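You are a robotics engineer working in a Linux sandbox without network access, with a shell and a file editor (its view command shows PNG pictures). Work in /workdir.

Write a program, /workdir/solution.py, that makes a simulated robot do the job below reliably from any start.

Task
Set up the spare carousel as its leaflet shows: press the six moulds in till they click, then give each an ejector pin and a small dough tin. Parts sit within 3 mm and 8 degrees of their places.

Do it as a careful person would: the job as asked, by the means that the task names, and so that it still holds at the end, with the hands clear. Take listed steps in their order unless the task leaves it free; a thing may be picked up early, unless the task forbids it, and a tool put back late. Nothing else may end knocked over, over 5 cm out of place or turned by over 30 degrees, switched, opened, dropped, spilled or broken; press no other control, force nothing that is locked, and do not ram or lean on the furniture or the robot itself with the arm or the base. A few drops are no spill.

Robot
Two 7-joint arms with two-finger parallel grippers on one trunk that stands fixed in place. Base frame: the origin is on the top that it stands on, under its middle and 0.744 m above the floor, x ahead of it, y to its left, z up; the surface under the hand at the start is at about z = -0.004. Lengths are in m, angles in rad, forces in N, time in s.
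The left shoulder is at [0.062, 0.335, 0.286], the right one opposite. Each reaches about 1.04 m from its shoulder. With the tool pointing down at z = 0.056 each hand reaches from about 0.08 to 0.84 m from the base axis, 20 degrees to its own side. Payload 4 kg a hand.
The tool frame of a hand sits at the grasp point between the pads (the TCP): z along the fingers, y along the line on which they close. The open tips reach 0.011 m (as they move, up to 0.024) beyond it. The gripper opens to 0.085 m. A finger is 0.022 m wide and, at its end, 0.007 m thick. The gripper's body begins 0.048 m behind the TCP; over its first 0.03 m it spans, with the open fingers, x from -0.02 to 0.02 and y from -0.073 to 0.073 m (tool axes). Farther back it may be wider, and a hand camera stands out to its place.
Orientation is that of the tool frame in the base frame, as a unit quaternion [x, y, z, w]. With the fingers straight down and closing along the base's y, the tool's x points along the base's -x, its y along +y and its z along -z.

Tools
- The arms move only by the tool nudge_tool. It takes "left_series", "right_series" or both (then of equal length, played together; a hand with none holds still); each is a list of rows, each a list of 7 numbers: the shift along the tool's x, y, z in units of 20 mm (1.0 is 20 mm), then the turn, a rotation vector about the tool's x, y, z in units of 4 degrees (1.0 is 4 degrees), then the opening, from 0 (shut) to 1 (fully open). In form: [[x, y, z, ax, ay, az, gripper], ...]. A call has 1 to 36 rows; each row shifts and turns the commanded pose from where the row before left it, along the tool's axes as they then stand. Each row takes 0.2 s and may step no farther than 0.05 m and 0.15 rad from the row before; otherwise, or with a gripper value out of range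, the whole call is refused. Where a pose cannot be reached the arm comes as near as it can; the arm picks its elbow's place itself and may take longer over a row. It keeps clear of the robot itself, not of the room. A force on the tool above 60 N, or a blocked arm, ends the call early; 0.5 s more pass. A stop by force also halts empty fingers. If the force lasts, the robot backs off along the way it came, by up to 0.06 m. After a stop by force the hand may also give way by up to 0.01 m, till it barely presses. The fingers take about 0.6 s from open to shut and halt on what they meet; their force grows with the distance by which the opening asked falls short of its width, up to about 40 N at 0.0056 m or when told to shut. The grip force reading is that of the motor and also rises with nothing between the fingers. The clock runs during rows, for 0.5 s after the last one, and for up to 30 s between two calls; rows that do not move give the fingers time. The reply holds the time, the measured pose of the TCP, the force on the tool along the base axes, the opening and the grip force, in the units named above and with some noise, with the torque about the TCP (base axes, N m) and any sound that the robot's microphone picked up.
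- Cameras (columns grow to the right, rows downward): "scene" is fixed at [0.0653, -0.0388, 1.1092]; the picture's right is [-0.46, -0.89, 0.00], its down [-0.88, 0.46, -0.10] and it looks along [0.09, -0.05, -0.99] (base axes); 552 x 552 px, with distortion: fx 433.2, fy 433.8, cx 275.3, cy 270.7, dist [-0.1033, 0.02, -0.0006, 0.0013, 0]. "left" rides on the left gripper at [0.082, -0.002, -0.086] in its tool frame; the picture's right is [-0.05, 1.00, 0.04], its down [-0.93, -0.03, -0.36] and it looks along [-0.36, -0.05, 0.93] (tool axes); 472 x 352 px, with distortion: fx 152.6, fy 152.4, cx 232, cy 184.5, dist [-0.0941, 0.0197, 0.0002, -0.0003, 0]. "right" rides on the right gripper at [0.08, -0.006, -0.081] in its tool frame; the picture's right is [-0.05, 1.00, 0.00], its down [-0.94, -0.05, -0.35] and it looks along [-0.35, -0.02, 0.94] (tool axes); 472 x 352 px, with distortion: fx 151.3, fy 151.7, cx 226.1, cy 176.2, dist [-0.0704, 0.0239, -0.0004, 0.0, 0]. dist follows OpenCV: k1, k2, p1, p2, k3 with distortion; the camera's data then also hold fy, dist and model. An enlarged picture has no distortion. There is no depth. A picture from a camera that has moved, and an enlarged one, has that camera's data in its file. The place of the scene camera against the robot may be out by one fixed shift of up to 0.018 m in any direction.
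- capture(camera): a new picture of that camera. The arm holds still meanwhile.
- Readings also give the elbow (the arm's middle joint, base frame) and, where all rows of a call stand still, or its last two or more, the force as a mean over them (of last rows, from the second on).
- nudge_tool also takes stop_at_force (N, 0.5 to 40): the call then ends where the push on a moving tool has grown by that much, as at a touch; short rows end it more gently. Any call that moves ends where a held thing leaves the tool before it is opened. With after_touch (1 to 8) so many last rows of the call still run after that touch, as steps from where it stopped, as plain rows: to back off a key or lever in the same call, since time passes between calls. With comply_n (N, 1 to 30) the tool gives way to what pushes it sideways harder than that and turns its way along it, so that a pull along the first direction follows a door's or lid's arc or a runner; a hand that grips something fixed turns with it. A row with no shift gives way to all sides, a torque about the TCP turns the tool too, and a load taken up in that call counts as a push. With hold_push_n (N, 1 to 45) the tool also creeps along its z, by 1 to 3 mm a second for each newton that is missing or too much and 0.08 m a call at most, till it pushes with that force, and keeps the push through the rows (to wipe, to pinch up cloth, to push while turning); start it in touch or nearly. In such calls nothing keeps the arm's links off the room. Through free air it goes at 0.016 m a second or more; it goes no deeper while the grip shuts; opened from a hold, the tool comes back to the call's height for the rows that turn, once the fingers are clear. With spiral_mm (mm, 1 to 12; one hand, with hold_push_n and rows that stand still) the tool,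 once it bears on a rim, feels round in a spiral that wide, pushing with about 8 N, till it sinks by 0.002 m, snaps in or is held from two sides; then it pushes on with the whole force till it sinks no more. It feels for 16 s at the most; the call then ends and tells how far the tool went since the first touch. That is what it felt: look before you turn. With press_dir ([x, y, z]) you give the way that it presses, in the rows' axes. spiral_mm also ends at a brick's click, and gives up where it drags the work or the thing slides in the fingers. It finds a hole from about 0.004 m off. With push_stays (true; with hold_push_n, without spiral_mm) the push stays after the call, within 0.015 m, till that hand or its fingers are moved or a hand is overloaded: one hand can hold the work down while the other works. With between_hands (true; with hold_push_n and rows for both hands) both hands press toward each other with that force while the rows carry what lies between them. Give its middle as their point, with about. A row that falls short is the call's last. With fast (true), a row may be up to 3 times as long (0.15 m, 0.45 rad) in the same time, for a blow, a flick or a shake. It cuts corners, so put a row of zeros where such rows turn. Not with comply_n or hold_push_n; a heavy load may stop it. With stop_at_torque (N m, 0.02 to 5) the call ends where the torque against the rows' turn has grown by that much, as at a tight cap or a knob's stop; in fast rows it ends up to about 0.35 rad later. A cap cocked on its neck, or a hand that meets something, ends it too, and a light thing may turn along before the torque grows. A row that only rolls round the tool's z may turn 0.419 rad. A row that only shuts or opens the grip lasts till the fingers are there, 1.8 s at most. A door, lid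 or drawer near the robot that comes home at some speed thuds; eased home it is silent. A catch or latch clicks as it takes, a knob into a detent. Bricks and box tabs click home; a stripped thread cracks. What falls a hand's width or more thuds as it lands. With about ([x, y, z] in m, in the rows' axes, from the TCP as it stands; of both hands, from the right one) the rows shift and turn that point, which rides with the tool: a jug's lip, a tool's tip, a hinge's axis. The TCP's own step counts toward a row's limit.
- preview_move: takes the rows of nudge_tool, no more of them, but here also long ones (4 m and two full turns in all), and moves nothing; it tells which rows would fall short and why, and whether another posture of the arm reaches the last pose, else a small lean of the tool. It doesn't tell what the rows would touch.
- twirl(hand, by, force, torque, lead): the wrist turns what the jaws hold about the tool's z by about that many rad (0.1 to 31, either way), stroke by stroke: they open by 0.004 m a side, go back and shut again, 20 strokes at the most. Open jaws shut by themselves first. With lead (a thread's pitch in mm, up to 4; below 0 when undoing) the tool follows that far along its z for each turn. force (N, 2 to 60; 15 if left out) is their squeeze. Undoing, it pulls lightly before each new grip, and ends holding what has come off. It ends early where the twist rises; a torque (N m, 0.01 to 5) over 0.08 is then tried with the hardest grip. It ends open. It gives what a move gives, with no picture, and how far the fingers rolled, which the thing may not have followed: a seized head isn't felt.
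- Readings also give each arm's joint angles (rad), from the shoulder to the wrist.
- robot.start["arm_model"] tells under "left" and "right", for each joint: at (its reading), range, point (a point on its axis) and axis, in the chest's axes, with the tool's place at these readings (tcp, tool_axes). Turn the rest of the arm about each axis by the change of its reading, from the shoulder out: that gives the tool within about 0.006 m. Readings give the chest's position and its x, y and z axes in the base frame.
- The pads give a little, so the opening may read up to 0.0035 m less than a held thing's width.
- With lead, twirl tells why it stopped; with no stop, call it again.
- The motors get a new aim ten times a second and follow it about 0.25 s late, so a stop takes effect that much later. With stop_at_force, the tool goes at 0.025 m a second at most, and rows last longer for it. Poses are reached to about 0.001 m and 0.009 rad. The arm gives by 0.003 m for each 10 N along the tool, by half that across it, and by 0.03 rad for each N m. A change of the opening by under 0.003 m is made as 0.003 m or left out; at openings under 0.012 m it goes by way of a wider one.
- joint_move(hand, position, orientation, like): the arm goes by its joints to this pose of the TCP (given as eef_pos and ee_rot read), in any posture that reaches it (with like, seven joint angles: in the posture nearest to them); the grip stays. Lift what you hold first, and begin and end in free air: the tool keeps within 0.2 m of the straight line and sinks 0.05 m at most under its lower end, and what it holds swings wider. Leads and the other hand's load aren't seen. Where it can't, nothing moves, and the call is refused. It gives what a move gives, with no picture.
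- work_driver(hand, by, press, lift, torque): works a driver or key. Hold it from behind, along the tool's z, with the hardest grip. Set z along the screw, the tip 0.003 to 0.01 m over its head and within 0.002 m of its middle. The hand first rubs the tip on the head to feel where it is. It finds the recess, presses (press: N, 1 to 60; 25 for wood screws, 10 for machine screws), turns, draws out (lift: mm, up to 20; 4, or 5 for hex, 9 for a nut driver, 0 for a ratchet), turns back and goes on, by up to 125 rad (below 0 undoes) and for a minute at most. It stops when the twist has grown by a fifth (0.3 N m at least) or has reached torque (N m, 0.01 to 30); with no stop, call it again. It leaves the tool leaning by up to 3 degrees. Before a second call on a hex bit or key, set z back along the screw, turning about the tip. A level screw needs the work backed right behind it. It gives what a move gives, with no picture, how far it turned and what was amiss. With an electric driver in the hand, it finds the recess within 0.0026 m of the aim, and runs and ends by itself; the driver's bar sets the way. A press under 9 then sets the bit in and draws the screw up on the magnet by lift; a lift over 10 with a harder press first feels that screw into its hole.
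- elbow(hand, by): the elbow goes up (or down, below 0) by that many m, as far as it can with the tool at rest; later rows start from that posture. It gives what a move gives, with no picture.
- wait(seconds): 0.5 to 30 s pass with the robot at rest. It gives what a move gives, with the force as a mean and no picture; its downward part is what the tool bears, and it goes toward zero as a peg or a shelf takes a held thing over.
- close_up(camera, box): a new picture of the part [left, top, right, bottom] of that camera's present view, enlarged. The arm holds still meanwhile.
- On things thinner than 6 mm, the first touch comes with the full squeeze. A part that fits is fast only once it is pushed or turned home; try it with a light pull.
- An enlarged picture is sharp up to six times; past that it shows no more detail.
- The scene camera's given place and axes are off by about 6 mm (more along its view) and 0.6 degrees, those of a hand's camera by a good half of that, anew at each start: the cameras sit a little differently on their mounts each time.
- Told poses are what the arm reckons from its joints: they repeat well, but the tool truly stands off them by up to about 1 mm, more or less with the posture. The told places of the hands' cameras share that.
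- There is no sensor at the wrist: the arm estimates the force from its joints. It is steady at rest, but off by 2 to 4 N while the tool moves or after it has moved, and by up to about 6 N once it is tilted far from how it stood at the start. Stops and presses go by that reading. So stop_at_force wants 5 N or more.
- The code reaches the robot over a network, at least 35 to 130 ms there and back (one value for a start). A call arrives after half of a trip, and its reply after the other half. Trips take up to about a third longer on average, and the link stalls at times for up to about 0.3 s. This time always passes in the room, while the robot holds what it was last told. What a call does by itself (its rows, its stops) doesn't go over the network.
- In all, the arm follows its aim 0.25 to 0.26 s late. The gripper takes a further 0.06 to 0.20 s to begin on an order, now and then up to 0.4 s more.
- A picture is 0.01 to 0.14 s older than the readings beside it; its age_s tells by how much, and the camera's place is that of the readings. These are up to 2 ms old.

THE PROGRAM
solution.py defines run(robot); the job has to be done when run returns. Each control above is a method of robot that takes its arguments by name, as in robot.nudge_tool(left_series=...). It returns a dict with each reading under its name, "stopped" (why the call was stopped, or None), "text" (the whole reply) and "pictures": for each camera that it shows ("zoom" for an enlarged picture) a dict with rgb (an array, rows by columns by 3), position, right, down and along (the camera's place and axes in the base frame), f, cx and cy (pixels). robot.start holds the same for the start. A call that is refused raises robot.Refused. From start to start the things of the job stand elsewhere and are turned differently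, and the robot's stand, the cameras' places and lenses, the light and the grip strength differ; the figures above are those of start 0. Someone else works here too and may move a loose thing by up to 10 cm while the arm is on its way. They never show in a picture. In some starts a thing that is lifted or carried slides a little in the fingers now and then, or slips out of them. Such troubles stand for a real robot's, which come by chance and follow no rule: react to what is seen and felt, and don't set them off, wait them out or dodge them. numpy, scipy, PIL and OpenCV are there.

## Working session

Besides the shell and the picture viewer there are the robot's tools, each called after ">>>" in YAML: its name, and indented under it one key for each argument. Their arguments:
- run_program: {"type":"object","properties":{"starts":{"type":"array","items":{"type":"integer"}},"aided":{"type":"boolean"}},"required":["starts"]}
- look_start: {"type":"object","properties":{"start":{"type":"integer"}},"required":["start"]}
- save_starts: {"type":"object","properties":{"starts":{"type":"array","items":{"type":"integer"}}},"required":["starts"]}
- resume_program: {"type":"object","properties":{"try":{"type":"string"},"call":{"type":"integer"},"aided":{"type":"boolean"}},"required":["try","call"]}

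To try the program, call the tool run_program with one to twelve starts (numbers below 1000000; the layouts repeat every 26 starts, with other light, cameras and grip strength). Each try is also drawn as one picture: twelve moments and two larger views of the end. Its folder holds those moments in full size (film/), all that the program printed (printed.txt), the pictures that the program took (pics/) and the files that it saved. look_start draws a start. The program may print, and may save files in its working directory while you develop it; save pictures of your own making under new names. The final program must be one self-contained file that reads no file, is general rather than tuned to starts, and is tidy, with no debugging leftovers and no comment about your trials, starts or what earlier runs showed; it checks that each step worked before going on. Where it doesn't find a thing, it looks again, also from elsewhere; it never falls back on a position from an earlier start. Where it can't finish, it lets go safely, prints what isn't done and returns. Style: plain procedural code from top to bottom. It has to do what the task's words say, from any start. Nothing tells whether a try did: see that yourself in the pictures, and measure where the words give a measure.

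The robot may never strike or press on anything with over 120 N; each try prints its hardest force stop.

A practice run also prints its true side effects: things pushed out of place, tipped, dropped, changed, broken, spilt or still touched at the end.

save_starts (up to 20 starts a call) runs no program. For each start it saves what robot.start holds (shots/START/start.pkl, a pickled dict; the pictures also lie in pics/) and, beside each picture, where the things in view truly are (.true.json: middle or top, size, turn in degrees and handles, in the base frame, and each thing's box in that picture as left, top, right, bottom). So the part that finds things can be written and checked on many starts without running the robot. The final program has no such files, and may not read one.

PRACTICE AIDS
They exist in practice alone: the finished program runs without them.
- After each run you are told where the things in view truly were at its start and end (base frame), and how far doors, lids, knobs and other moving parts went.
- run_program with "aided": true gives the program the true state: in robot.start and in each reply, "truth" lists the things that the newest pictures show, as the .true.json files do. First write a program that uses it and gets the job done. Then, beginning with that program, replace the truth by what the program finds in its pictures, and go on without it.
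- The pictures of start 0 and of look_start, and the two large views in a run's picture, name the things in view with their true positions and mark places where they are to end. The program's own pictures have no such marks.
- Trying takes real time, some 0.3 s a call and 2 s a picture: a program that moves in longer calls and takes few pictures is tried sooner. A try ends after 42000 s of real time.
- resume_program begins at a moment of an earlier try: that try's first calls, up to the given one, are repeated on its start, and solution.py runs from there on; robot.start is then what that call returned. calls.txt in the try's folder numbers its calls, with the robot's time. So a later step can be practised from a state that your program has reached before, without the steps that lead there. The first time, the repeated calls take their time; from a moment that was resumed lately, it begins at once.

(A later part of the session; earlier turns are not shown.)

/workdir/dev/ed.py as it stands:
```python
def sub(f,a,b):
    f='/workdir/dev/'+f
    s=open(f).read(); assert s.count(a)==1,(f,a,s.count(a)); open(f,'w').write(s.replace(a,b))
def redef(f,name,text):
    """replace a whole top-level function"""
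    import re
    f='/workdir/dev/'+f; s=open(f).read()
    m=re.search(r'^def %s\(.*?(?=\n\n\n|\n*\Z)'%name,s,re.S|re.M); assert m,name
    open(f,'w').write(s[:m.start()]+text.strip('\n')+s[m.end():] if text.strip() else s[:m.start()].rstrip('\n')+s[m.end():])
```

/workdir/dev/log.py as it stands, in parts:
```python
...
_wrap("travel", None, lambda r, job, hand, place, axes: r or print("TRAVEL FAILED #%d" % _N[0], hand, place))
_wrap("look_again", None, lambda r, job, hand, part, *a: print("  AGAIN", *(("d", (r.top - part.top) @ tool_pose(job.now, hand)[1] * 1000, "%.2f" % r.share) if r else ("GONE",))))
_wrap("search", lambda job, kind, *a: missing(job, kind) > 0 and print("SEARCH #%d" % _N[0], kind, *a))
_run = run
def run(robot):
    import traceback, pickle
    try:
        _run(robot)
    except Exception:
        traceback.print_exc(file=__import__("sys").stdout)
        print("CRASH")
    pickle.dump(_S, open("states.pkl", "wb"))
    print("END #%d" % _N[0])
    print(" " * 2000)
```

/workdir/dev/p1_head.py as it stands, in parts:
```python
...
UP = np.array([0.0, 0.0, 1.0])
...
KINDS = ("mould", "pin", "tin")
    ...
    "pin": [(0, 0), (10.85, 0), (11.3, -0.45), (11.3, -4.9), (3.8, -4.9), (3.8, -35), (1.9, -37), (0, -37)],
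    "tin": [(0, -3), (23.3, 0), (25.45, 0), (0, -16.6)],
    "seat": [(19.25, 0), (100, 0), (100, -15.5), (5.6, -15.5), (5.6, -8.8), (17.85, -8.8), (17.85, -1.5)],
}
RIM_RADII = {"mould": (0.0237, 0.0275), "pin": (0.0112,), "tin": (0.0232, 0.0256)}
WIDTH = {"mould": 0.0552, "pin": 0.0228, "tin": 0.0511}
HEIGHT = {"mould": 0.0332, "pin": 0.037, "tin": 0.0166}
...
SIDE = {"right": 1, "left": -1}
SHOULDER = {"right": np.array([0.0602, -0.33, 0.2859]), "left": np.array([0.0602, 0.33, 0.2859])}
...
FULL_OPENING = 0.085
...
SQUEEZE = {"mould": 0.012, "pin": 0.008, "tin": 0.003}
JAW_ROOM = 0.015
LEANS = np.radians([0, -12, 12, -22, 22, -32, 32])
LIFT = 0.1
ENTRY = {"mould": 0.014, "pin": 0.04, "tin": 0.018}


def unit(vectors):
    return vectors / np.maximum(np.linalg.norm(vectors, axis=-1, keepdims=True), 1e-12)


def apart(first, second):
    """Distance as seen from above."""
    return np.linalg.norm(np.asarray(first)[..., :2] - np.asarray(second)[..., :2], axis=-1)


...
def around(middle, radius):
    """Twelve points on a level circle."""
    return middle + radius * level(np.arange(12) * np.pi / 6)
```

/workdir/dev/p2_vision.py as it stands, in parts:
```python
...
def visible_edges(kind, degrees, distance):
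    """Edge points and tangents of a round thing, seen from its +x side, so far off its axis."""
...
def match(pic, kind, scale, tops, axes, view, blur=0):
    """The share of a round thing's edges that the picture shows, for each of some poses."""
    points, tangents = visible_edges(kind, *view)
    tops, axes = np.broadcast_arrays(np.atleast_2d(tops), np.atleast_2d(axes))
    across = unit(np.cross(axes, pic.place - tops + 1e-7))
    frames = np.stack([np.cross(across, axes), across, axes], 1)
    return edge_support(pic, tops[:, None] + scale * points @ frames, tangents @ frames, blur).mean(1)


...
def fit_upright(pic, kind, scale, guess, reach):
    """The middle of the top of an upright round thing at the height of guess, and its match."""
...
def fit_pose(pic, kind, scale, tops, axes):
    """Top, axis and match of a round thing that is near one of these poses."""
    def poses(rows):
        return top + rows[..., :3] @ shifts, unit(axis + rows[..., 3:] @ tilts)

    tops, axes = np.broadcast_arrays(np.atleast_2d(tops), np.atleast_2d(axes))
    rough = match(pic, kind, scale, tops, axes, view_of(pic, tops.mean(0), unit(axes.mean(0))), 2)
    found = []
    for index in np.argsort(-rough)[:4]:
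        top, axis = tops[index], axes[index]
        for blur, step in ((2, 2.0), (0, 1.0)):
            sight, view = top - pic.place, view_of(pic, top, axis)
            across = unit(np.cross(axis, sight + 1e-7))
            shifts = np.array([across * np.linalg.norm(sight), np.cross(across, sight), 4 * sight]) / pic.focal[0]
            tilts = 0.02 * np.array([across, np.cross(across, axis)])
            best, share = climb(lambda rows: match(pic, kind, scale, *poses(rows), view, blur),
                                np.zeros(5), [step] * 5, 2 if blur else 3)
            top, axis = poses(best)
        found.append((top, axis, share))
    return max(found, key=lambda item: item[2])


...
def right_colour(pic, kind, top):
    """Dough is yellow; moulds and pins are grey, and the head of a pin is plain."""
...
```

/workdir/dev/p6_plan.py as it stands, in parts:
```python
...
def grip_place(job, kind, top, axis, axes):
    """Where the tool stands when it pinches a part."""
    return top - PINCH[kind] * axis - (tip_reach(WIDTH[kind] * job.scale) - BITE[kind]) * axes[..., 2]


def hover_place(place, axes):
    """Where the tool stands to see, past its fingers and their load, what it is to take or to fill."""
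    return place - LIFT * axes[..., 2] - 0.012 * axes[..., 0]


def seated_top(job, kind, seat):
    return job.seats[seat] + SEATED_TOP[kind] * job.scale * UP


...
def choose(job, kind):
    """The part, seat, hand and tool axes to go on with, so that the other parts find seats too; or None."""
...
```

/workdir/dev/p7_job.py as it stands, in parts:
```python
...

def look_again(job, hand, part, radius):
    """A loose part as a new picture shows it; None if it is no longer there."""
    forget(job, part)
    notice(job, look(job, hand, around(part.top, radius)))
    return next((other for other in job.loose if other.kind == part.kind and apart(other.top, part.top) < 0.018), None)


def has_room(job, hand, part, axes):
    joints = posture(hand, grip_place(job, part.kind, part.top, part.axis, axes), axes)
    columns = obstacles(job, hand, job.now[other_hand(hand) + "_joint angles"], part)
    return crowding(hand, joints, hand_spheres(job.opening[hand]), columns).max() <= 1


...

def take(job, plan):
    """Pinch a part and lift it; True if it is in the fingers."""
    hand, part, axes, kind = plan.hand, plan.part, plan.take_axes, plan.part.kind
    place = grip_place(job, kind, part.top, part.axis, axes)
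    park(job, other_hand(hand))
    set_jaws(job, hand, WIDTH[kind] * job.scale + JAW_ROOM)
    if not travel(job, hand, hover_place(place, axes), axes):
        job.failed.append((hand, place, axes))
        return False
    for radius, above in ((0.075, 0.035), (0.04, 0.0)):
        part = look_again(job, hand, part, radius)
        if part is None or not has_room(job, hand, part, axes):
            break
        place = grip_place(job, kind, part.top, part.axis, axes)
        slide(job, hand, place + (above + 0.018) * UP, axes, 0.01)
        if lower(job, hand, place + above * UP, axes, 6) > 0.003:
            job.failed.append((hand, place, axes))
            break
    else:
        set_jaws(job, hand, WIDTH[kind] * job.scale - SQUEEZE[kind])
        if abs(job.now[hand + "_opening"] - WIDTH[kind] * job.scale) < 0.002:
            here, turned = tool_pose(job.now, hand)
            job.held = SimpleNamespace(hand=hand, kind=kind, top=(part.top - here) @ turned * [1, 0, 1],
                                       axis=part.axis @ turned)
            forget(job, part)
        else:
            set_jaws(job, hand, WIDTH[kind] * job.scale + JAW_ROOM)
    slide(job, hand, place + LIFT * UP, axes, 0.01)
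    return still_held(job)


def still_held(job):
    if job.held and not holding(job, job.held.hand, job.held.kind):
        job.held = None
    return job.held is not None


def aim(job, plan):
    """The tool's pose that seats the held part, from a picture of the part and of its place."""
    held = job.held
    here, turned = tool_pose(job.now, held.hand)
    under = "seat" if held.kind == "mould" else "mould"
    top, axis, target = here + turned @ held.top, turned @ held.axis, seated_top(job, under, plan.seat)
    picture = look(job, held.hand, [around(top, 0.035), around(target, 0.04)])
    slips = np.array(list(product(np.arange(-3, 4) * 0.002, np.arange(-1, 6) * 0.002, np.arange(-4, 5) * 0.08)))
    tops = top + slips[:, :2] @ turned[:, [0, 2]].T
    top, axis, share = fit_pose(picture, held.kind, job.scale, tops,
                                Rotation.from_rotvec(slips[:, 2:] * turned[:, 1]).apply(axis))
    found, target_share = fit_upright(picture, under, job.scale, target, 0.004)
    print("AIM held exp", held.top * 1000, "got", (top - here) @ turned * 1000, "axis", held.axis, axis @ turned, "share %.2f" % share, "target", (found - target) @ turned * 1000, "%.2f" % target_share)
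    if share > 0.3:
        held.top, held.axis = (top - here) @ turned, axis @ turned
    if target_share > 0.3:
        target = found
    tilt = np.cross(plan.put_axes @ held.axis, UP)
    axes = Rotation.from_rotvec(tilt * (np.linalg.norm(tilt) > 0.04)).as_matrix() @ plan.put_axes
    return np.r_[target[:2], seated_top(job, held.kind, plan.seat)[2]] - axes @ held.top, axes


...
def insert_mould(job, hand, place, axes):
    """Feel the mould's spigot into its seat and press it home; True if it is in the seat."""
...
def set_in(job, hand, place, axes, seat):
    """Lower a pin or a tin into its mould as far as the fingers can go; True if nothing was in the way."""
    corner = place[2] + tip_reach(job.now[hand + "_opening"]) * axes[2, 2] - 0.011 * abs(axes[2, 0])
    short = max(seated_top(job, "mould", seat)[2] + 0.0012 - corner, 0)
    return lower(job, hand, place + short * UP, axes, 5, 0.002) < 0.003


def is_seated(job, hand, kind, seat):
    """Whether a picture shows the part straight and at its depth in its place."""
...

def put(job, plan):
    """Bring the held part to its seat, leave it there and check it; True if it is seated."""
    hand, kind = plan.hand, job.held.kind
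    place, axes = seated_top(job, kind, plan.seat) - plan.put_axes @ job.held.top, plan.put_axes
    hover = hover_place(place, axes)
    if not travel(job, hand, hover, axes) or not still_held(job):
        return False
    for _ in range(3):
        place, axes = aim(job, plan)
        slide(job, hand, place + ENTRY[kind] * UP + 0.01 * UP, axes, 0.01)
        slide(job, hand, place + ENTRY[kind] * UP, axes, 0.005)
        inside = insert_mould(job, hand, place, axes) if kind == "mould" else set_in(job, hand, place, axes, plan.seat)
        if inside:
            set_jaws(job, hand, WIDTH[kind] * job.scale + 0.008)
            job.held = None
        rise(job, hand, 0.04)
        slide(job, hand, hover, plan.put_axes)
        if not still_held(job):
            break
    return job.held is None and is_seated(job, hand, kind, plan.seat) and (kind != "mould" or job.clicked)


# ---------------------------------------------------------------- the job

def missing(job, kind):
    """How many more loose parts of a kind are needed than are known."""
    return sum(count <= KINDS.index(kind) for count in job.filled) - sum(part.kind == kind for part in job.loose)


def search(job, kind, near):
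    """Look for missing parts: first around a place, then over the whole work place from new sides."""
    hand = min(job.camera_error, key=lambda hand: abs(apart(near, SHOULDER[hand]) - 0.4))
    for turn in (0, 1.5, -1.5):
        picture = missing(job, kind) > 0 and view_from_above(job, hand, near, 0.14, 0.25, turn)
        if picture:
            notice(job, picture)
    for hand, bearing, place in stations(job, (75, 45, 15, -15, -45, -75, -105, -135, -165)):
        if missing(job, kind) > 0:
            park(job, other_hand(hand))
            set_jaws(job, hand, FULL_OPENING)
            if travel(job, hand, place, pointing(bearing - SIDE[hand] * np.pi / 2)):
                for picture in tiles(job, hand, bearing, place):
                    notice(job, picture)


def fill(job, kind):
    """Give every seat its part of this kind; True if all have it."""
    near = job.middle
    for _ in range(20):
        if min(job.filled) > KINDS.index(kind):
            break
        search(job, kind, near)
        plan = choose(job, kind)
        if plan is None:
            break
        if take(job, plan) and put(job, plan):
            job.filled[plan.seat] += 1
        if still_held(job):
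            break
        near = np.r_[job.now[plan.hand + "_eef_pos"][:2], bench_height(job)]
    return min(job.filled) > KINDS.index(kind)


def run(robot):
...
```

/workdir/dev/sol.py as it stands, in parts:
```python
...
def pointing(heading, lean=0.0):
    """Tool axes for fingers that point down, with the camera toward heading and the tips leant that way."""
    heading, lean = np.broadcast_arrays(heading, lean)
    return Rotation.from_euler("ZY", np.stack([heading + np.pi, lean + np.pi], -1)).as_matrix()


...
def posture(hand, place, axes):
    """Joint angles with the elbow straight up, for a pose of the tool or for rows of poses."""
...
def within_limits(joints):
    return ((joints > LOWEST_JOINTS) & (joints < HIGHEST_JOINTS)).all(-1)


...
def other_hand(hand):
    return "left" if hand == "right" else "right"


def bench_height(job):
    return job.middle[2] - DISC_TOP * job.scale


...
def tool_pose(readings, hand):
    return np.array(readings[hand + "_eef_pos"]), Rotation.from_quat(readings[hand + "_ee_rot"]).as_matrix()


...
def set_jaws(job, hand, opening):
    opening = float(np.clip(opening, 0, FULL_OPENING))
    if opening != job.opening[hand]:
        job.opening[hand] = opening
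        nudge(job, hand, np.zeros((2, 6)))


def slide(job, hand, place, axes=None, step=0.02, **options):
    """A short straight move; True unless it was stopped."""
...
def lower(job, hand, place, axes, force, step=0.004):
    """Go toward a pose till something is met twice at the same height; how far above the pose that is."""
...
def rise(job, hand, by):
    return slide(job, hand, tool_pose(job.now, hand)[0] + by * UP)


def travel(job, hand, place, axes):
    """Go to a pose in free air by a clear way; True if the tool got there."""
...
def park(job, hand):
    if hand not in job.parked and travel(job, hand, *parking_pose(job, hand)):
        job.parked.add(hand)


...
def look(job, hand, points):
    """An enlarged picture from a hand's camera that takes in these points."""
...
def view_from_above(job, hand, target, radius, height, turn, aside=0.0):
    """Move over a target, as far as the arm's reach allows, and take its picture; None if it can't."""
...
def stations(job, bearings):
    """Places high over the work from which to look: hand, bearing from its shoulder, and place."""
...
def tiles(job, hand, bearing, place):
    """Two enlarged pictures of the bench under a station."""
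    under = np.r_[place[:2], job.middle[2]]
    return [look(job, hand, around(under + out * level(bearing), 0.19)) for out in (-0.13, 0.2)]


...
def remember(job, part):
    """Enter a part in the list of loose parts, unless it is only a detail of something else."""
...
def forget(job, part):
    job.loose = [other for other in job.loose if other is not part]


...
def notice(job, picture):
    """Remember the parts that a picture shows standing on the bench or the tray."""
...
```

View /workdir/dev/v/b.png

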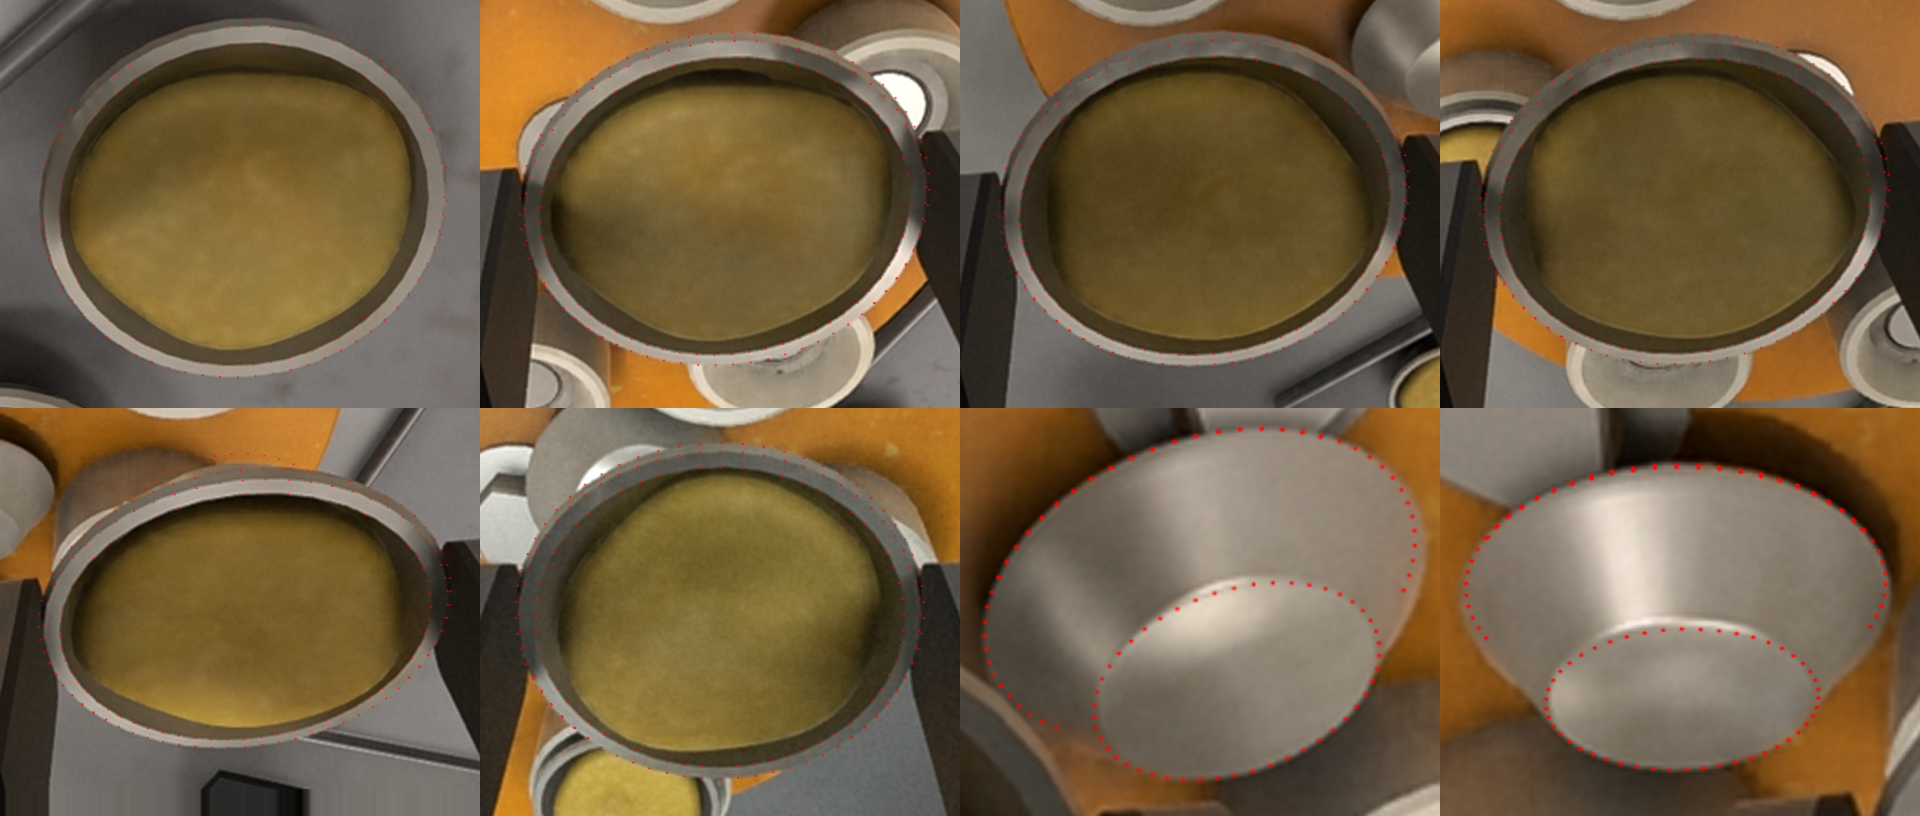

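```bash
cd /workdir/dev; grep -h snap ../runs/010_start*/printed.txt | sed -E 's/.*F\[[^,]*, [^,]*, ([^]]*)\].*/\1/' | tr '\n' ' '; python3 - <<'E'
from ed import *
sub('p1_head.py','[(0, -3), (23.3, 0), (25.45, 0), (0, -16.6)]','[(0, -5), (22.8, 0), (24.8, 0), (25.45, -0.95), (15.3, -16.6), (0, -16.6)]')
sub('p1_head.py','"tin": (0.0232, 0.0256)','"tin": (0.0228, 0.0252)')
sub('p1_head.py','LIFT = 0.1\n','LIFT = 0.1\nCARRY_HEIGHT = 0.092\n')
sub('p2_vision.py','''    points, tangents = visible_edges(kind, *view)
    tops, axes = np.broadcast_arrays(np.atleast_2d(tops), np.atleast_2d(axes))
    across''','''    tops, axes = np.broadcast_arrays(np.atleast_2d(tops), np.atleast_2d(axes))
    points, tangents = (values[::3 if len(tops) > 500 else 1] for values in visible_edges(kind, *view))
    across''')
sub('p2_vision.py','for index in np.argsort(-rough)[:4]:','for index in np.argsort(-rough)[:24:3]:')
sub('p6_plan.py','"""Where the tool stands to see, past its fingers and their load, what it is to take or to fill."""','"""Where the tool stands to get a good view of a place at which it works."""')
redef('p7_job.py','look_again','''
def look_again(job, hand, part, radius):
    """A loose part as a new picture shows it; None if it is no longer there."""
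    picture = look(job, hand, around(part.top, radius))
    forget(job, part)
    top, share = fit_upright(picture, part.kind, job.scale, part.top, 0.012)
    if share > 0.3 and right_colour(picture, part.kind, top):
        remember(job, SimpleNamespace(kind=part.kind, top=top, axis=UP, share=share))
    notice(job, picture)
    return next((other for other in job.loose if other.kind == part.kind and apart(other.top, part.top) < 0.018), None)
''')
redef('p7_job.py','take','''
def take(job, plan):
    """Pinch a part and lift it; True if it is in the fingers."""
    hand, part, axes, kind = plan.hand, plan.part, plan.take_axes, plan.part.kind
    place = grip_place(job, kind, part.top, part.axis, axes)
    job.failed.append((hand, place, axes))
    park(job, other_hand(hand))
    set_jaws(job, hand, WIDTH[kind] * job.scale + JAW_ROOM)
    if not travel(job, hand, hover_place(place, axes), axes):
        return False
    for radius, above in ((0.075, 0.035), (0.045, 0.0)):
        part = look_again(job, hand, part, radius)
        if part is None or not has_room(job, hand, part, axes):
            break
        place = grip_place(job, kind, part.top, part.axis, axes)
        slide(job, hand, place + (above + 0.018) * UP, axes, 0.01)
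        if lower(job, hand, place + above * UP, axes, 6) > 0.003:
            break
    else:
        set_jaws(job, hand, WIDTH[kind] * job.scale - SQUEEZE[kind])
        if abs(job.now[hand + "_opening"] - WIDTH[kind] * job.scale) < 0.002:
            here, turned = tool_pose(job.now, hand)
            job.held = SimpleNamespace(hand=hand, kind=kind, top=(part.top - here) @ turned * [1, 0, 1],
                                       axis=part.axis @ turned)
            job.failed.pop()
            forget(job, part)
        else:
            set_jaws(job, hand, WIDTH[kind] * job.scale + JAW_ROOM)
    slide(job, hand, place + CARRY_HEIGHT * job.scale * UP, axes, 0.015)
    return still_held(job)
''')
sub('p7_job.py','np.arange(-3, 4) * 0.002, np.arange(-1, 6) * 0.002, np.arange(-4, 5) * 0.08','np.arange(-9, 10) * 0.001, np.arange(-6, 13) * 0.001, np.arange(-8, 9) * 0.05')
redef('p7_job.py','put','''
def put(job, plan):
    """Bring the held part to its seat, leave it there and check it; True if it is seated."""
    hand, kind, axes = plan.hand, job.held.kind, plan.put_axes
    top = seated_top(job, kind, plan.seat)
    over = np.r_[top[:2], bench_height(job) + (CARRY_HEIGHT + HEIGHT[kind]) * job.scale] - axes @ job.held.top
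    behind = over - (0.04 + 0.06 * axes[2, 0]) * unit(axes[:, 0] * [1, 1, 0])
    stand = behind if within_limits(posture(hand, behind, axes)) else over
    if not travel(job, hand, stand, axes) or not still_held(job):
        return False
    for _ in range(3):
        place, axes = aim(job, plan)
        slide(job, hand, np.r_[place[:2], max(over[2], place[2] + ENTRY[kind] + 0.01)], axes, 0.015)
        slide(job, hand, place + ENTRY[kind] * UP, axes, 0.008)
        inside = insert_mould(job, hand, place, axes) if kind == "mould" else set_in(job, hand, place, axes, plan.seat)
        if inside:
            set_jaws(job, hand, WIDTH[kind] * job.scale + 0.008)
            job.held = None
        rise(job, hand, ENTRY[kind] + 0.025)
        if not still_held(job):
            slide(job, hand, hover_place(place, axes), axes)
            return is_seated(job, hand, kind, plan.seat) and (kind != "mould" or job.clicked)
        slide(job, hand, stand, plan.put_axes)
    return False
''')
redef('p7_job.py','search','''
def search(job, kind, near):
    """Look for missing parts: around a place, and with none left, over the whole work place from new sides."""
    hand = min(job.camera_error, key=lambda hand: abs(apart(near, SHOULDER[hand]) - 0.4) + 0.1 * (hand in job.parked))
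    for turn in (0, 1.5, -1.5):
        picture = missing(job, kind) > 0 and view_from_above(job, hand, near, 0.14, 0.25, turn)
        if picture:
            notice(job, picture)
    for hand, bearing, place in stations(job, (75, 45, 15, -15, -45, -75, -105, -135, -165)):
        if not any(part.kind == kind for part in job.loose):
            park(job, other_hand(hand))
            set_jaws(job, hand, FULL_OPENING)
            if travel(job, hand, place, pointing(bearing - SIDE[hand] * np.pi / 2)):
                for picture in tiles(job, hand, bearing, place):
                    notice(job, picture)
''')
redef('p7_job.py','fill','''
def fill(job, kind):
    """Give every seat its part of this kind; True if all have it."""
    for _ in range(14):
        plan = choose(job, kind)
        if plan is None:
            search(job, kind, job.middle)
            plan = choose(job, kind)
        if plan is None:
            break
        if take(job, plan) and put(job, plan):
            job.filled[plan.seat] += 1
        elif not still_held(job):
            search(job, kind, np.r_[job.now[plan.hand + "_eef_pos"][:2], bench_height(job)])
        if job.held or min(job.filled) > KINDS.index(kind):
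            break
    return min(job.filled) > KINDS.index(kind)
''')
sub('log.py','_run = run\n','''_fill = fill
def fill(job, kind):
    r = _fill(job, kind)
    if not r: print("STAGE FAILED", kind)
    return r or (GO_ON and not job.held)
GO_ON = True
_run = run
''')
sub('log.py','print(" " * 2000)','print("=" * 1500)')
E
sh mk.sh
```

```text
25.9 25.5 23.1 21.7 23.2 20.6 24.4 15.9 31.8 31.0 19.7 21.8 25.0 23.5 35.0 26.5 16.7 26.5  1084 total
```

>>> run_program:
  starts: [1,2,4,5,6,10,11,12,13,14]

```text
start 1: the program ran to its end; ended at 755 s after 498 calls; force stops 0; side effects: none; picture: runs/011_start1/film.png
truly, at the start (base frame, m): steel ejector pin middle [0.181, 0.031, 0.015], turned -91.0 degrees; small dough tin middle [0.295, -0.384, 0.008], turned -163.0 degrees; steel ejector pin middle [0.38, 0.242, 0.015], turned -105.0 degrees; small dough tin middle [0.328, -0.45, 0.008], turned 6.0 degrees; steel ejector pin middle [0.451, 0.018, 0.015], turned -75.0 degrees; small dough tin middle [0.363, -0.348, 0.008], turned 5.0 degrees; steel ejector pin middle [0.165, -0.24, 0.015], turned 77.0 degrees; small dough tin middle [0.423, -0.429, 0.008], turned 53.0 degrees; steel ejector pin middle [0.259, -0.2, 0.015], turned -122.0 degrees; small dough tin middle [0.461, -0.311, 0.008], turned -118.0 degrees; steel ejector pin middle [0.106, 0.197, 0.015], turned 79.0 degrees; small dough tin middle [0.505, -0.398, 0.008], turned -75.0 degrees; small nylon mould middle [0.116, -0.036, 0.013], turned -157.0 degrees; small nylon mould middle [0.129, 0.088, 0.013], turned -66.0 degrees; small nylon mould middle [0.206, -0.035, 0.013], turned -142.0 degrees; small nylon mould middle [0.217, 0.267, 0.013], turned 30.0 degrees
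truly, at the end (base frame, m): small dough tin middle [0.435, -0.119, 0.067], turned -125.0 degrees; steel ejector pin middle [0.347, 0.001, 0.039], turned -121.0 degrees; small dough tin middle [0.287, -0.135, 0.067], turned 66.0 degrees; small dough tin middle [0.365, -0.17, 0.067], turned 15.0 degrees; steel ejector pin middle [0.188, -0.25, 0.004], turned 70.0 degrees; small dough tin middle [0.425, -0.035, 0.067], turned 114.0 degrees; small dough tin middle [0.347, 0.002, 0.067], turned -108.0 degrees; steel ejector pin middle [0.286, -0.136, 0.039], turned 119.0 degrees; small dough tin middle [0.505, -0.398, 0.008], turned -75.0 degrees; small nylon mould middle [0.278, -0.05, 0.052], turned -149.0 degrees; small nylon mould middle [0.426, -0.034, 0.052], turned -22.0 degrees; small nylon mould middle [0.435, -0.119, 0.052], turned -150.0 degrees; small nylon mould middle [0.365, -0.17, 0.052], turned -24.0 degrees; small nylon mould middle [0.347, 0.001, 0.052], turned -171.0 degrees; small nylon mould middle [0.287, -0.135, 0.052], turned -157.0 degrees; push bar middle [0.133, 0.592, 0.016], turned -82.0 degrees
1.9/0 q3 -0.00 
   #494 747 r nudge n3 d[-12.3  -0.7 -56.4] g61.3  -> [ 0.4157 -0.0412  0.1915] F[0.9, 1.3, -1.0] op 61.9/0 q3 -0.01 
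   #495 look
SEATED tin [ 0.05 -0.7   0.  ] 0.76 [ 0.5549 -0.2919  1.7283] [ 0.0059 -0.0081  0.9999] 0.77
PLAN #495 tin [3, 3, 1, 3, 3, 3] NONE mould  | pin 858,-219(0.41) | tin 504,-398(0.49)
PLAN #495 tin [3, 3, 1, 3, 3, 3] NONE mould  | pin 858,-219(0.41) | tin 504,-398(0.49)
STAGE FAILED tin
   #496 750 r jm [ 0.4748 -0.3472  0.2596] q [-0.04  0.3  -0.01  1.66  0.01  1.18  0.  ] -> [ 0.4745 -0.3478  0.2604] F[-0.6, -0.3, -0.9] op 61.9/0 q3 0.02 
   #497 752 r jm [ 0.3217 -0.58    0.3196] q [-0.76  0.13 -0.    1.67  0.    1.33  0.  ] -> [ 0.3212 -0.5802  0.3197] F[2.1, -0.7, -2.0] op 61.9/0 q3 0.03 
   #498 755 r jm [ 0.0863 -0.6289  0.37  ] q [-1.48 -0.03 -0.    1.69 -0.    1.48 -0.  ] -> [ 0.0861 -0.6289  0.3704] F[1.4, -0.3, -1.3] op 61.9/0 q3 0.24 
Not done: 1 of the six seats lack their pin.
Not done: 1 of the six seats lack their tin.
END #498
============================================================================================================================================================================================================================================================================================================================================================================================================================================================================================================================================================================================================================================================================================================================================================================================================================================================================================================================================================================================================================================================================================================================================================================================================================================================================================================================================================================================================================================================================================================================================================

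start 2: the program ran to its end; ended at 681 s after 475 calls; force stops 0; side effects: none; picture: runs/011_start2/film.png
truly, at the start (base frame, m): steel ejector pin middle [0.31, -0.724, 0.011], turned -87.0 degrees; small dough tin middle [0.335, -0.857, 0.004], turned -163.0 degrees; steel ejector pin middle [0.271, -0.638, 0.011], turned 150.0 degrees; small dough tin middle [0.322, -0.93, 0.004], turned 137.0 degrees; steel ejector pin middle [0.312, -0.261, 0.011], turned -69.0 degrees; small dough tin middle [0.415, -0.814, 0.004], turned -88.0 degrees; steel ejector pin middle [0.534, -0.738, 0.011], turned -72.0 degrees; small dough tin middle [0.42, -0.93, 0.004], turned 68.0 degrees; steel ejector pin middle [0.618, -0.255, 0.011], turned -62.0 degrees; small dough tin middle [0.528, -0.815, 0.004], turned 6.0 degrees; steel ejector pin middle [0.241, -0.545, 0.011], turned 50.0 degrees; small dough tin middle [0.533, -0.902, 0.004], turned -79.0 degrees; small nylon mould middle [0.139, -0.458, 0.009], turned -64.0 degrees; small nylon mould middle [0.243, -0.299, 0.009], turned -24.0 degrees; small nylon mould middle [0.195, -0.618, 0.009], turned -66.0 degrees; small nylon mould middle [0.35, -0.377, 0.009], turned -63.0 degrees
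truly, at the end (base frame, m): small dough tin middle [0.491, -0.551, 0.065], turned -134.0 degrees; steel ejector pin middle [0.339, -0.576, 0.036], turned 121.0 degrees; small dough tin middle [0.437, -0.695, 0.065], turned 166.0 degrees; steel ejector pin middle [0.408, -0.52, 0.036], turned -110.0 degrees; small dough tin middle [0.339, -0.576, 0.065], turned -78.0 degrees; steel ejector pin middle [0.354, -0.665, 0.036], turned -78.0 degrees; small dough tin middle [0.407, -0.519, 0.065], turned 99.0 degrees; steel ejector pin middle [0.506, -0.639, 0.036], turned 107.0 degrees; small dough tin middle [0.506, -0.639, 0.065], turned 25.0 degrees; steel ejector pin middle [0.437, -0.696, 0.036], turned 47.0 degrees; small dough tin middle [0.354, -0.665, 0.065], turned -73.0 degrees; small nylon mould middle [0.437, -0.696, 0.049], turned -14.0 degrees; small nylon mould middle [0.492, -0.551, 0.049], turned -64.0 degrees; small nylon mould middle [0.353, -0.664, 0.049], turned -57.0 degrees; small nylon mould middle [0.506, -0.639, 0.049], turned -84.0 degrees; small nylon mould middle [0.408, -0.52, 0.049], turned 169.0 degrees
505 -0.0355] 0.48
   #468 671 r nudge n4 d[53.5  0.8  9.8] g52.3  -> [ 0.3521 -0.6633  0.1228] F[0.0, 0.2, 0.6] op 54.9/17 q3 -0.01 
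   #469 672 r nudge n2 d[-2.6  0.5 13.4] g52.3  -> [ 0.3511 -0.6625  0.1087] F[0.1, 0.3, 2.1] op 54.9/17 q3 -0.01 
   #470 674 r nudge n9 d[-1.8  0.3 17.4] g52.3 {'stop_at_force': 5} -> [ 0.3513 -0.6632  0.0919] F[-0.9, -1.0, 2.7] op 54.9/17 q3 -0.01 
   #471 676 r nudge n2 d[0. 0. 0.] g63.3  -> [ 0.3513 -0.6631  0.0918] F[-1.0, -1.0, 2.9] op 64.1/0 q3 -0.01 
   #472 677 r nudge n3 d[  5.8  -1.3 -42.6] g63.3  -> [ 0.3519 -0.6625  0.1355] F[1.4, -0.2, -0.4] op 64.1/0 q3 0.00 
   #473 678 r nudge n3 d[-18.1   1.5 -56.1] g63.3  -> [ 0.3331 -0.6448  0.1881] F[0.2, 0.2, 0.2] op 64.1/0 q3 0.01 
   #474 look
SEATED tin [ 0.05 -1.1   0.  ] 0.70 [ 0.2113 -1.3565  1.9003] [ 0.0055 -0.0002  1.    ] 0.71
   #475 681 r jm [ 0.0863 -0.6289  0.37  ] q [-1.48 -0.03 -0.    1.69 -0.    1.48 -0.  ] -> [ 0.0857 -0.6287  0.3705] F[1.0, -0.8, 0.6] op 64.1/0 q3 0.16 
END #475
============================================================================================================================================================================================================================================================================================================================================================================================================================================================================================================================================================================================================================================================================================================================================================================================================================================================================================================================================================================================================================================================================================================================================================================================================================================================================================================================================================================================================================================================================================================================================================

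start 4: the program ran to its end; ended at 766 s after 532 calls; force stops 0; side effects: none; picture: runs/011_start4/film.png
truly, at the start (base frame, m): steel ejector pin middle [0.201, -0.171, 0.016], turned 148.0 degrees; small dough tin middle [0.245, -0.293, 0.009], turned 90.0 degrees; steel ejector pin middle [0.223, 0.053, 0.016], turned 34.0 degrees; small dough tin middle [0.297, -0.406, 0.009], turned 36.0 degrees; steel ejector pin middle [0.439, 0.066, 0.016], turned -4.0 degrees; small dough tin middle [0.312, -0.288, 0.009], turned 47.0 degrees; steel ejector pin middle [0.097, -0.117, 0.016], turned -75.0 degrees; small dough tin middle [0.364, -0.328, 0.009], turned 105.0 degrees; steel ejector pin middle [0.12, 0.0, 0.016], turned 127.0 degrees; small dough tin middle [0.397, -0.233, 0.009], turned -24.0 degrees; steel ejector pin middle [0.476, 0.077, 0.016], turned -83.0 degrees; small dough tin middle [0.429, -0.304, 0.009], turned -21.0 degrees; small nylon mould middle [0.508, 0.272, 0.014], turned 60.0 degrees; small nylon mould middle [0.167, 0.273, 0.014], turned -65.0 degrees; small nylon mould middle [0.256, 0.227, 0.014], turned -166.0 degrees; small nylon mould middle [0.36, 0.255, 0.014], turned -125.0 degrees
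truly, at the end (base frame, m): small dough tin middle [0.42, -0.084, 0.069], turned 108.0 degrees; small dough tin middle [0.352, -0.134, 0.068], turned 85.0 degrees; small dough tin middle [0.328, 0.034, 0.068], turned 88.0 degrees; small dough tin middle [0.407, 0.002, 0.068], turned 145.0 degrees; small dough tin middle [0.26, -0.018, 0.068], turned 35.0 degrees; small dough tin middle [0.271, -0.102, 0.068], turned 40.0 degrees; small nylon mould middle [0.351, -0.134, 0.052], turned -71.0 degrees; small nylon mould middle [0.419, -0.082, 0.052], turned -50.0 degrees; small nylon mould middle [0.328, 0.035, 0.052], turned -159.0 degrees; small nylon mould middle [0.261, -0.017, 0.052], turned -175.0 degrees; small nylon mould middle [0.272, -0.102, 0.052], turned 145.0 degrees; small nylon mould middle [0.407, 0.003, 0.052], turned 73.0 degrees; push bar middle [0.126, 0.582, 0.015], turned -65.0 degrees; bar rest middle [0.126, 0.582, 0.003], turned -65.0 degrees; steel nozzle middle [0.183, 0.783, 0.024], turned -67.0 degrees; white piston middle [0.167, 0.441, 0.048], turned -82.0 degrees
 op 61.6/0 q3 -0.01 
   #526 753 l nudge n3 d[-12.    0.2 -56.3] g61.0  -> [ 0.4138 -0.0778  0.1972] F[1.6, 0.0, 0.1] op 61.6/0 q3 -0.02 
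   #527 look
SEATED tin [ 1.05 -0.8   0.  ] 0.55 [ 2.4069 -2.023   5.3711] [-0.0554  0.0175  0.9983] 0.57
   #528 756 l jm [0.2786 0.08   0.37  ] q [ 0.85  0.04  0.    1.61 -0.    1.49  0.01] -> [0.2781 0.0803 0.3705] F[1.5, -0.7, 1.9] op 61.6/0 q3 -0.05 
   #529 758 l jm [0.3806 0.3063 0.3703] q [ 0.07  0.02  0.    1.64 -0.    1.49  0.01] -> [0.3809 0.3071 0.3703] F[1.1, -0.2, 1.7] op 61.6/0 q3 0.31 
   #530 762 l jm [0.2968 0.5313 0.3703] q [-0.71 -0.01  0.    1.66 -0.    1.49  0.  ] -> [0.2967 0.5311 0.3707] F[0.8, -0.1, 0.2] op 61.6/0 q3 0.18 
   #531 765 l jm [0.0863 0.6289 0.37  ] q [-1.48 -0.03 -0.    1.69 -0.    1.48  0.  ] -> [0.0862 0.6293 0.3699] F[0.0, -1.0, 0.3] op 61.6/0 q3 0.26 
   #532 766 l jm [0.0863 0.6289 0.37  ] q [-1.48 -0.03 -0.    1.69 -0.    1.48  0.  ] -> [0.0865 0.6293 0.3699] F[0.1, -0.8, 0.4] op 61.6/0 q3 0.25 
END #532
============================================================================================================================================================================================================================================================================================================================================================================================================================================================================================================================================================================================================================================================================================================================================================================================================================================================================================================================================================================================================================================================================================================================================================================================================================================================================================================================================================================================================================================================================================================================================================

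start 5: the program ran to its end; ended at 981 s after 655 calls; force stops 0; side effects: none; picture: runs/011_start5/film.png
truly, at the start (base frame, m): steel ejector pin middle [0.053, 0.083, 0.013], turned 157.0 degrees; small dough tin middle [0.26, -0.303, 0.006], turned 95.0 degrees; steel ejector pin middle [0.065, -0.102, 0.013], turned 70.0 degrees; small dough tin middle [0.22, -0.398, 0.006], turned -117.0 degrees; steel ejector pin middle [0.167, 0.075, 0.013], turned -68.0 degrees; small dough tin middle [0.305, -0.35, 0.006], turned -105.0 degrees; steel ejector pin middle [0.435, 0.101, 0.013], turned 165.0 degrees; small dough tin middle [0.302, -0.429, 0.006], turned 60.0 degrees; steel ejector pin middle [0.119, -0.013, 0.013], turned 144.0 degrees; small dough tin middle [0.387, -0.348, 0.006], turned 47.0 degrees; steel ejector pin middle [0.151, -0.097, 0.013], turned 83.0 degrees; small dough tin middle [0.374, -0.445, 0.006], turned -117.0 degrees; small nylon mould middle [0.135, -0.171, 0.011], turned 125.0 degrees; small nylon mould middle [0.097, 0.168, 0.011], turned 39.0 degrees; small nylon mould middle [0.291, 0.108, 0.011], turned -80.0 degrees; small nylon mould middle [0.236, 0.225, 0.011], turned -92.0 degrees
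truly, at the end (base frame, m): small dough tin middle [0.317, -0.06, 0.064], turned 117.0 degrees; small dough tin middle [0.391, -0.103, 0.064], turned -76.0 degrees; small dough tin middle [0.39, -0.188, 0.064], turned -94.0 degrees; small dough tin middle [0.246, -0.186, 0.066], turned 119.0 degrees; small dough tin middle [0.243, -0.102, 0.064], turned 36.0 degrees; small dough tin middle [0.317, -0.23, 0.064], turned -88.0 degrees; small nylon mould middle [0.39, -0.188, 0.049], turned 102.0 degrees; small nylon mould middle [0.317, -0.23, 0.049], turned -3.0 degrees; small nylon mould middle [0.243, -0.188, 0.049], turned -111.0 degrees; small nylon mould middle [0.317, -0.06, 0.049], turned -94.0 degrees; small nylon mould middle [0.243, -0.103, 0.049], turned -8.0 degrees; small nylon mould middle [0.39, -0.103, 0.049], turned -116.0 degrees; steel nozzle middle [0.273, 0.699, 0.022], turned -58.0 degrees; push bar middle [0.219, 0.508, 0.014], turned -77.0 degrees; nozzle rack middle [0.273, 0.699, 0.01], turned -58.0 degrees; bar rest middle [0.219, 0.508, 0.0], turned -77.0 degrees
.4273 -0.4284  0.37  ] q [-0.26  0.16  0.    1.48 -0.    1.5  -1.57] -> [ 0.427  -0.4284  0.37  ] F[1.7, 2.7, 0.6] op 84.8/0 q3 0.03 
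   #644 look
   #645 look
   #646 971 r jm [ 0.3289 -0.5987  0.37  ] q [-0.79  0.16  0.    1.48 -0.    1.5  -1.57] -> [ 0.3285 -0.5988  0.3696] F[3.0, 2.1, 1.8] op 84.8/0 q3 0.04 
   #647 look
   #648 look
   #649 973 r jm [ 0.1586 -0.6971  0.37  ] q [-1.31  0.16  0.    1.48 -0.    1.5  -1.57] -> [ 0.158  -0.6969  0.3695] F[3.0, 4.6, 0.3] op 84.8/0 q3 0.07 
   #650 look
   #651 look
   #652 976 r jm [-0.0382 -0.6971  0.37  ] q [-1.83  0.16  0.    1.48 -0.    1.5  -1.57] -> [-0.0387 -0.697   0.3701] F[1.6, 2.3, 0.3] op 84.8/0 q3 0.07 
   #653 look
   #654 look
PLAN #654 tin [3, 3, 3, 2, 3, 3] NONE mould  | pin 514,-231(0.39) | tin 
STAGE FAILED tin
   #655 981 r jm [ 0.0863 -0.6289  0.37  ] q [-1.48 -0.03 -0.    1.69 -0.    1.48 -0.  ] -> [ 0.0863 -0.6292  0.37  ] F[0.9, 3.7, 1.1] op 84.8/0 q3 -0.09 
Not done: 1 of the six seats lack their tin.
END #655
============================================================================================================================================================================================================================================================================================================================================================================================================================================================================================================================================================================================================================================================================================================================================================================================================================================================================================================================================================================================================================================================================================================================================================================================================================================================================================================================================================================================================================================================================================================================================================

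start 6: the program ran to its end; ended at 512 s after 293 calls; force stops 0; side effects: small mould is still touched; picture: runs/011_start6/film.png
truly, at the start (base frame, m): steel ejector pin middle [0.145, 0.038, 0.013], turned -155.0 degrees; small dough tin middle [0.27, -0.382, 0.006], turned 69.0 degrees; steel ejector pin middle [0.469, -0.036, 0.013], turned 175.0 degrees; small dough tin middle [0.21, -0.458, 0.006], turned -157.0 degrees; steel ejector pin middle [0.208, -0.036, 0.013], turned -74.0 degrees; small dough tin middle [0.338, -0.385, 0.006], turned -33.0 degrees; steel ejector pin middle [0.222, 0.195, 0.013], turned 64.0 degrees; small dough tin middle [0.286, -0.467, 0.006], turned 140.0 degrees; steel ejector pin middle [0.436, -0.279, 0.013], turned 66.0 degrees; small dough tin middle [0.406, -0.4, 0.006], turned 77.0 degrees; steel ejector pin middle [0.225, -0.128, 0.013], turned 18.0 degrees; small dough tin middle [0.382, -0.516, 0.006], turned 3.0 degrees; small nylon mould middle [0.155, -0.155, 0.011], turned -140.0 degrees; small nylon mould middle [0.24, 0.122, 0.011], turned -82.0 degrees; small nylon mould middle [0.331, 0.089, 0.011], turned 176.0 degrees; small nylon mould middle [0.326, 0.208, 0.011], turned -66.0 degrees
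truly, at the end (base frame, m): steel ejector pin middle [0.145, 0.038, 0.013], turned -155.0 degrees; small dough tin middle [0.27, -0.382, 0.006], turned 69.0 degrees; steel ejector pin middle [0.469, -0.036, 0.013], turned 175.0 degrees; small dough tin middle [0.21, -0.458, 0.006], turned -157.0 degrees; steel ejector pin middle [0.208, -0.036, 0.013], turned -74.0 degrees; small dough tin middle [0.338, -0.385, 0.006], turned -33.0 degrees; steel ejector pin middle [0.222, 0.195, 0.013], turned 64.0 degrees; small dough tin middle [0.286, -0.467, 0.006], turned 140.0 degrees; steel ejector pin middle [0.436, -0.279, 0.013], turned 66.0 degrees; small dough tin middle [0.406, -0.4, 0.006], turned 77.0 degrees; steel ejector pin middle [0.225, -0.128, 0.013], turned 18.0 degrees; small dough tin middle [0.382, -0.516, 0.006], turned 3.0 degrees; small nylon mould middle [0.378, -0.23, 0.049], turned -150.0 degrees; small nylon mould middle [0.086, -0.627, 0.352], turned 118.0 degrees; small nylon mould middle [0.292, -0.11, 0.049], turned 155.0 degrees; small nylon mould middle [0.362, -0.061, 0.049], turned -86.0 degrees
56.4/42 q3 -0.03 ['stopped in row 3 (..force']
   #289 504 r nudge n3 d[0. 0. 0.] g44.9 {'hold_push_n': 12, 'spiral_mm': 4} -> [ 0.3766 -0.229   0.0933] F[1.9, -0.1, 7.0] op 56.4/42 q3 -0.05 ['the right tool went since the first touch: [-0.0027, 0.0009, 0.0001]']
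   #290 505 r nudge n2 d[  0.4   0.  -39. ] g44.9  -> [ 0.3741 -0.229   0.1291] F[-0.2, -0.6, -1.4] op 56.4/42 q3 -0.06 
   #291 506 r nudge n2 d[-36.9   0.9   0.1] g44.9  -> [ 0.34   -0.2444  0.1285] F[0.4, 0.5, -1.5] op 56.4/42 q3 -0.05 
PUT FAILED #291
STAGE FAILED mould
   #292 509 r jm [ 0.3259 -0.5115  0.2396] q [-0.62  0.11 -0.02  1.97  0.01  1.05  0.02] -> [ 0.326  -0.5122  0.2402] F[-0.4, 0.5, -1.2] op 56.4/42 q3 0.05 
   #293 512 r jm [ 0.0863 -0.6289  0.37  ] q [-1.48 -0.03 -0.    1.69 -0.    1.48 -0.  ] -> [ 0.0857 -0.6283  0.3701] F[-0.9, -0.1, 0.0] op 56.4/42 q3 0.08 
Not done: 2 of the six seats lack their mould.
Not done: 6 of the six seats lack their pin.
Not done: 6 of the six seats lack their tin.
END #293
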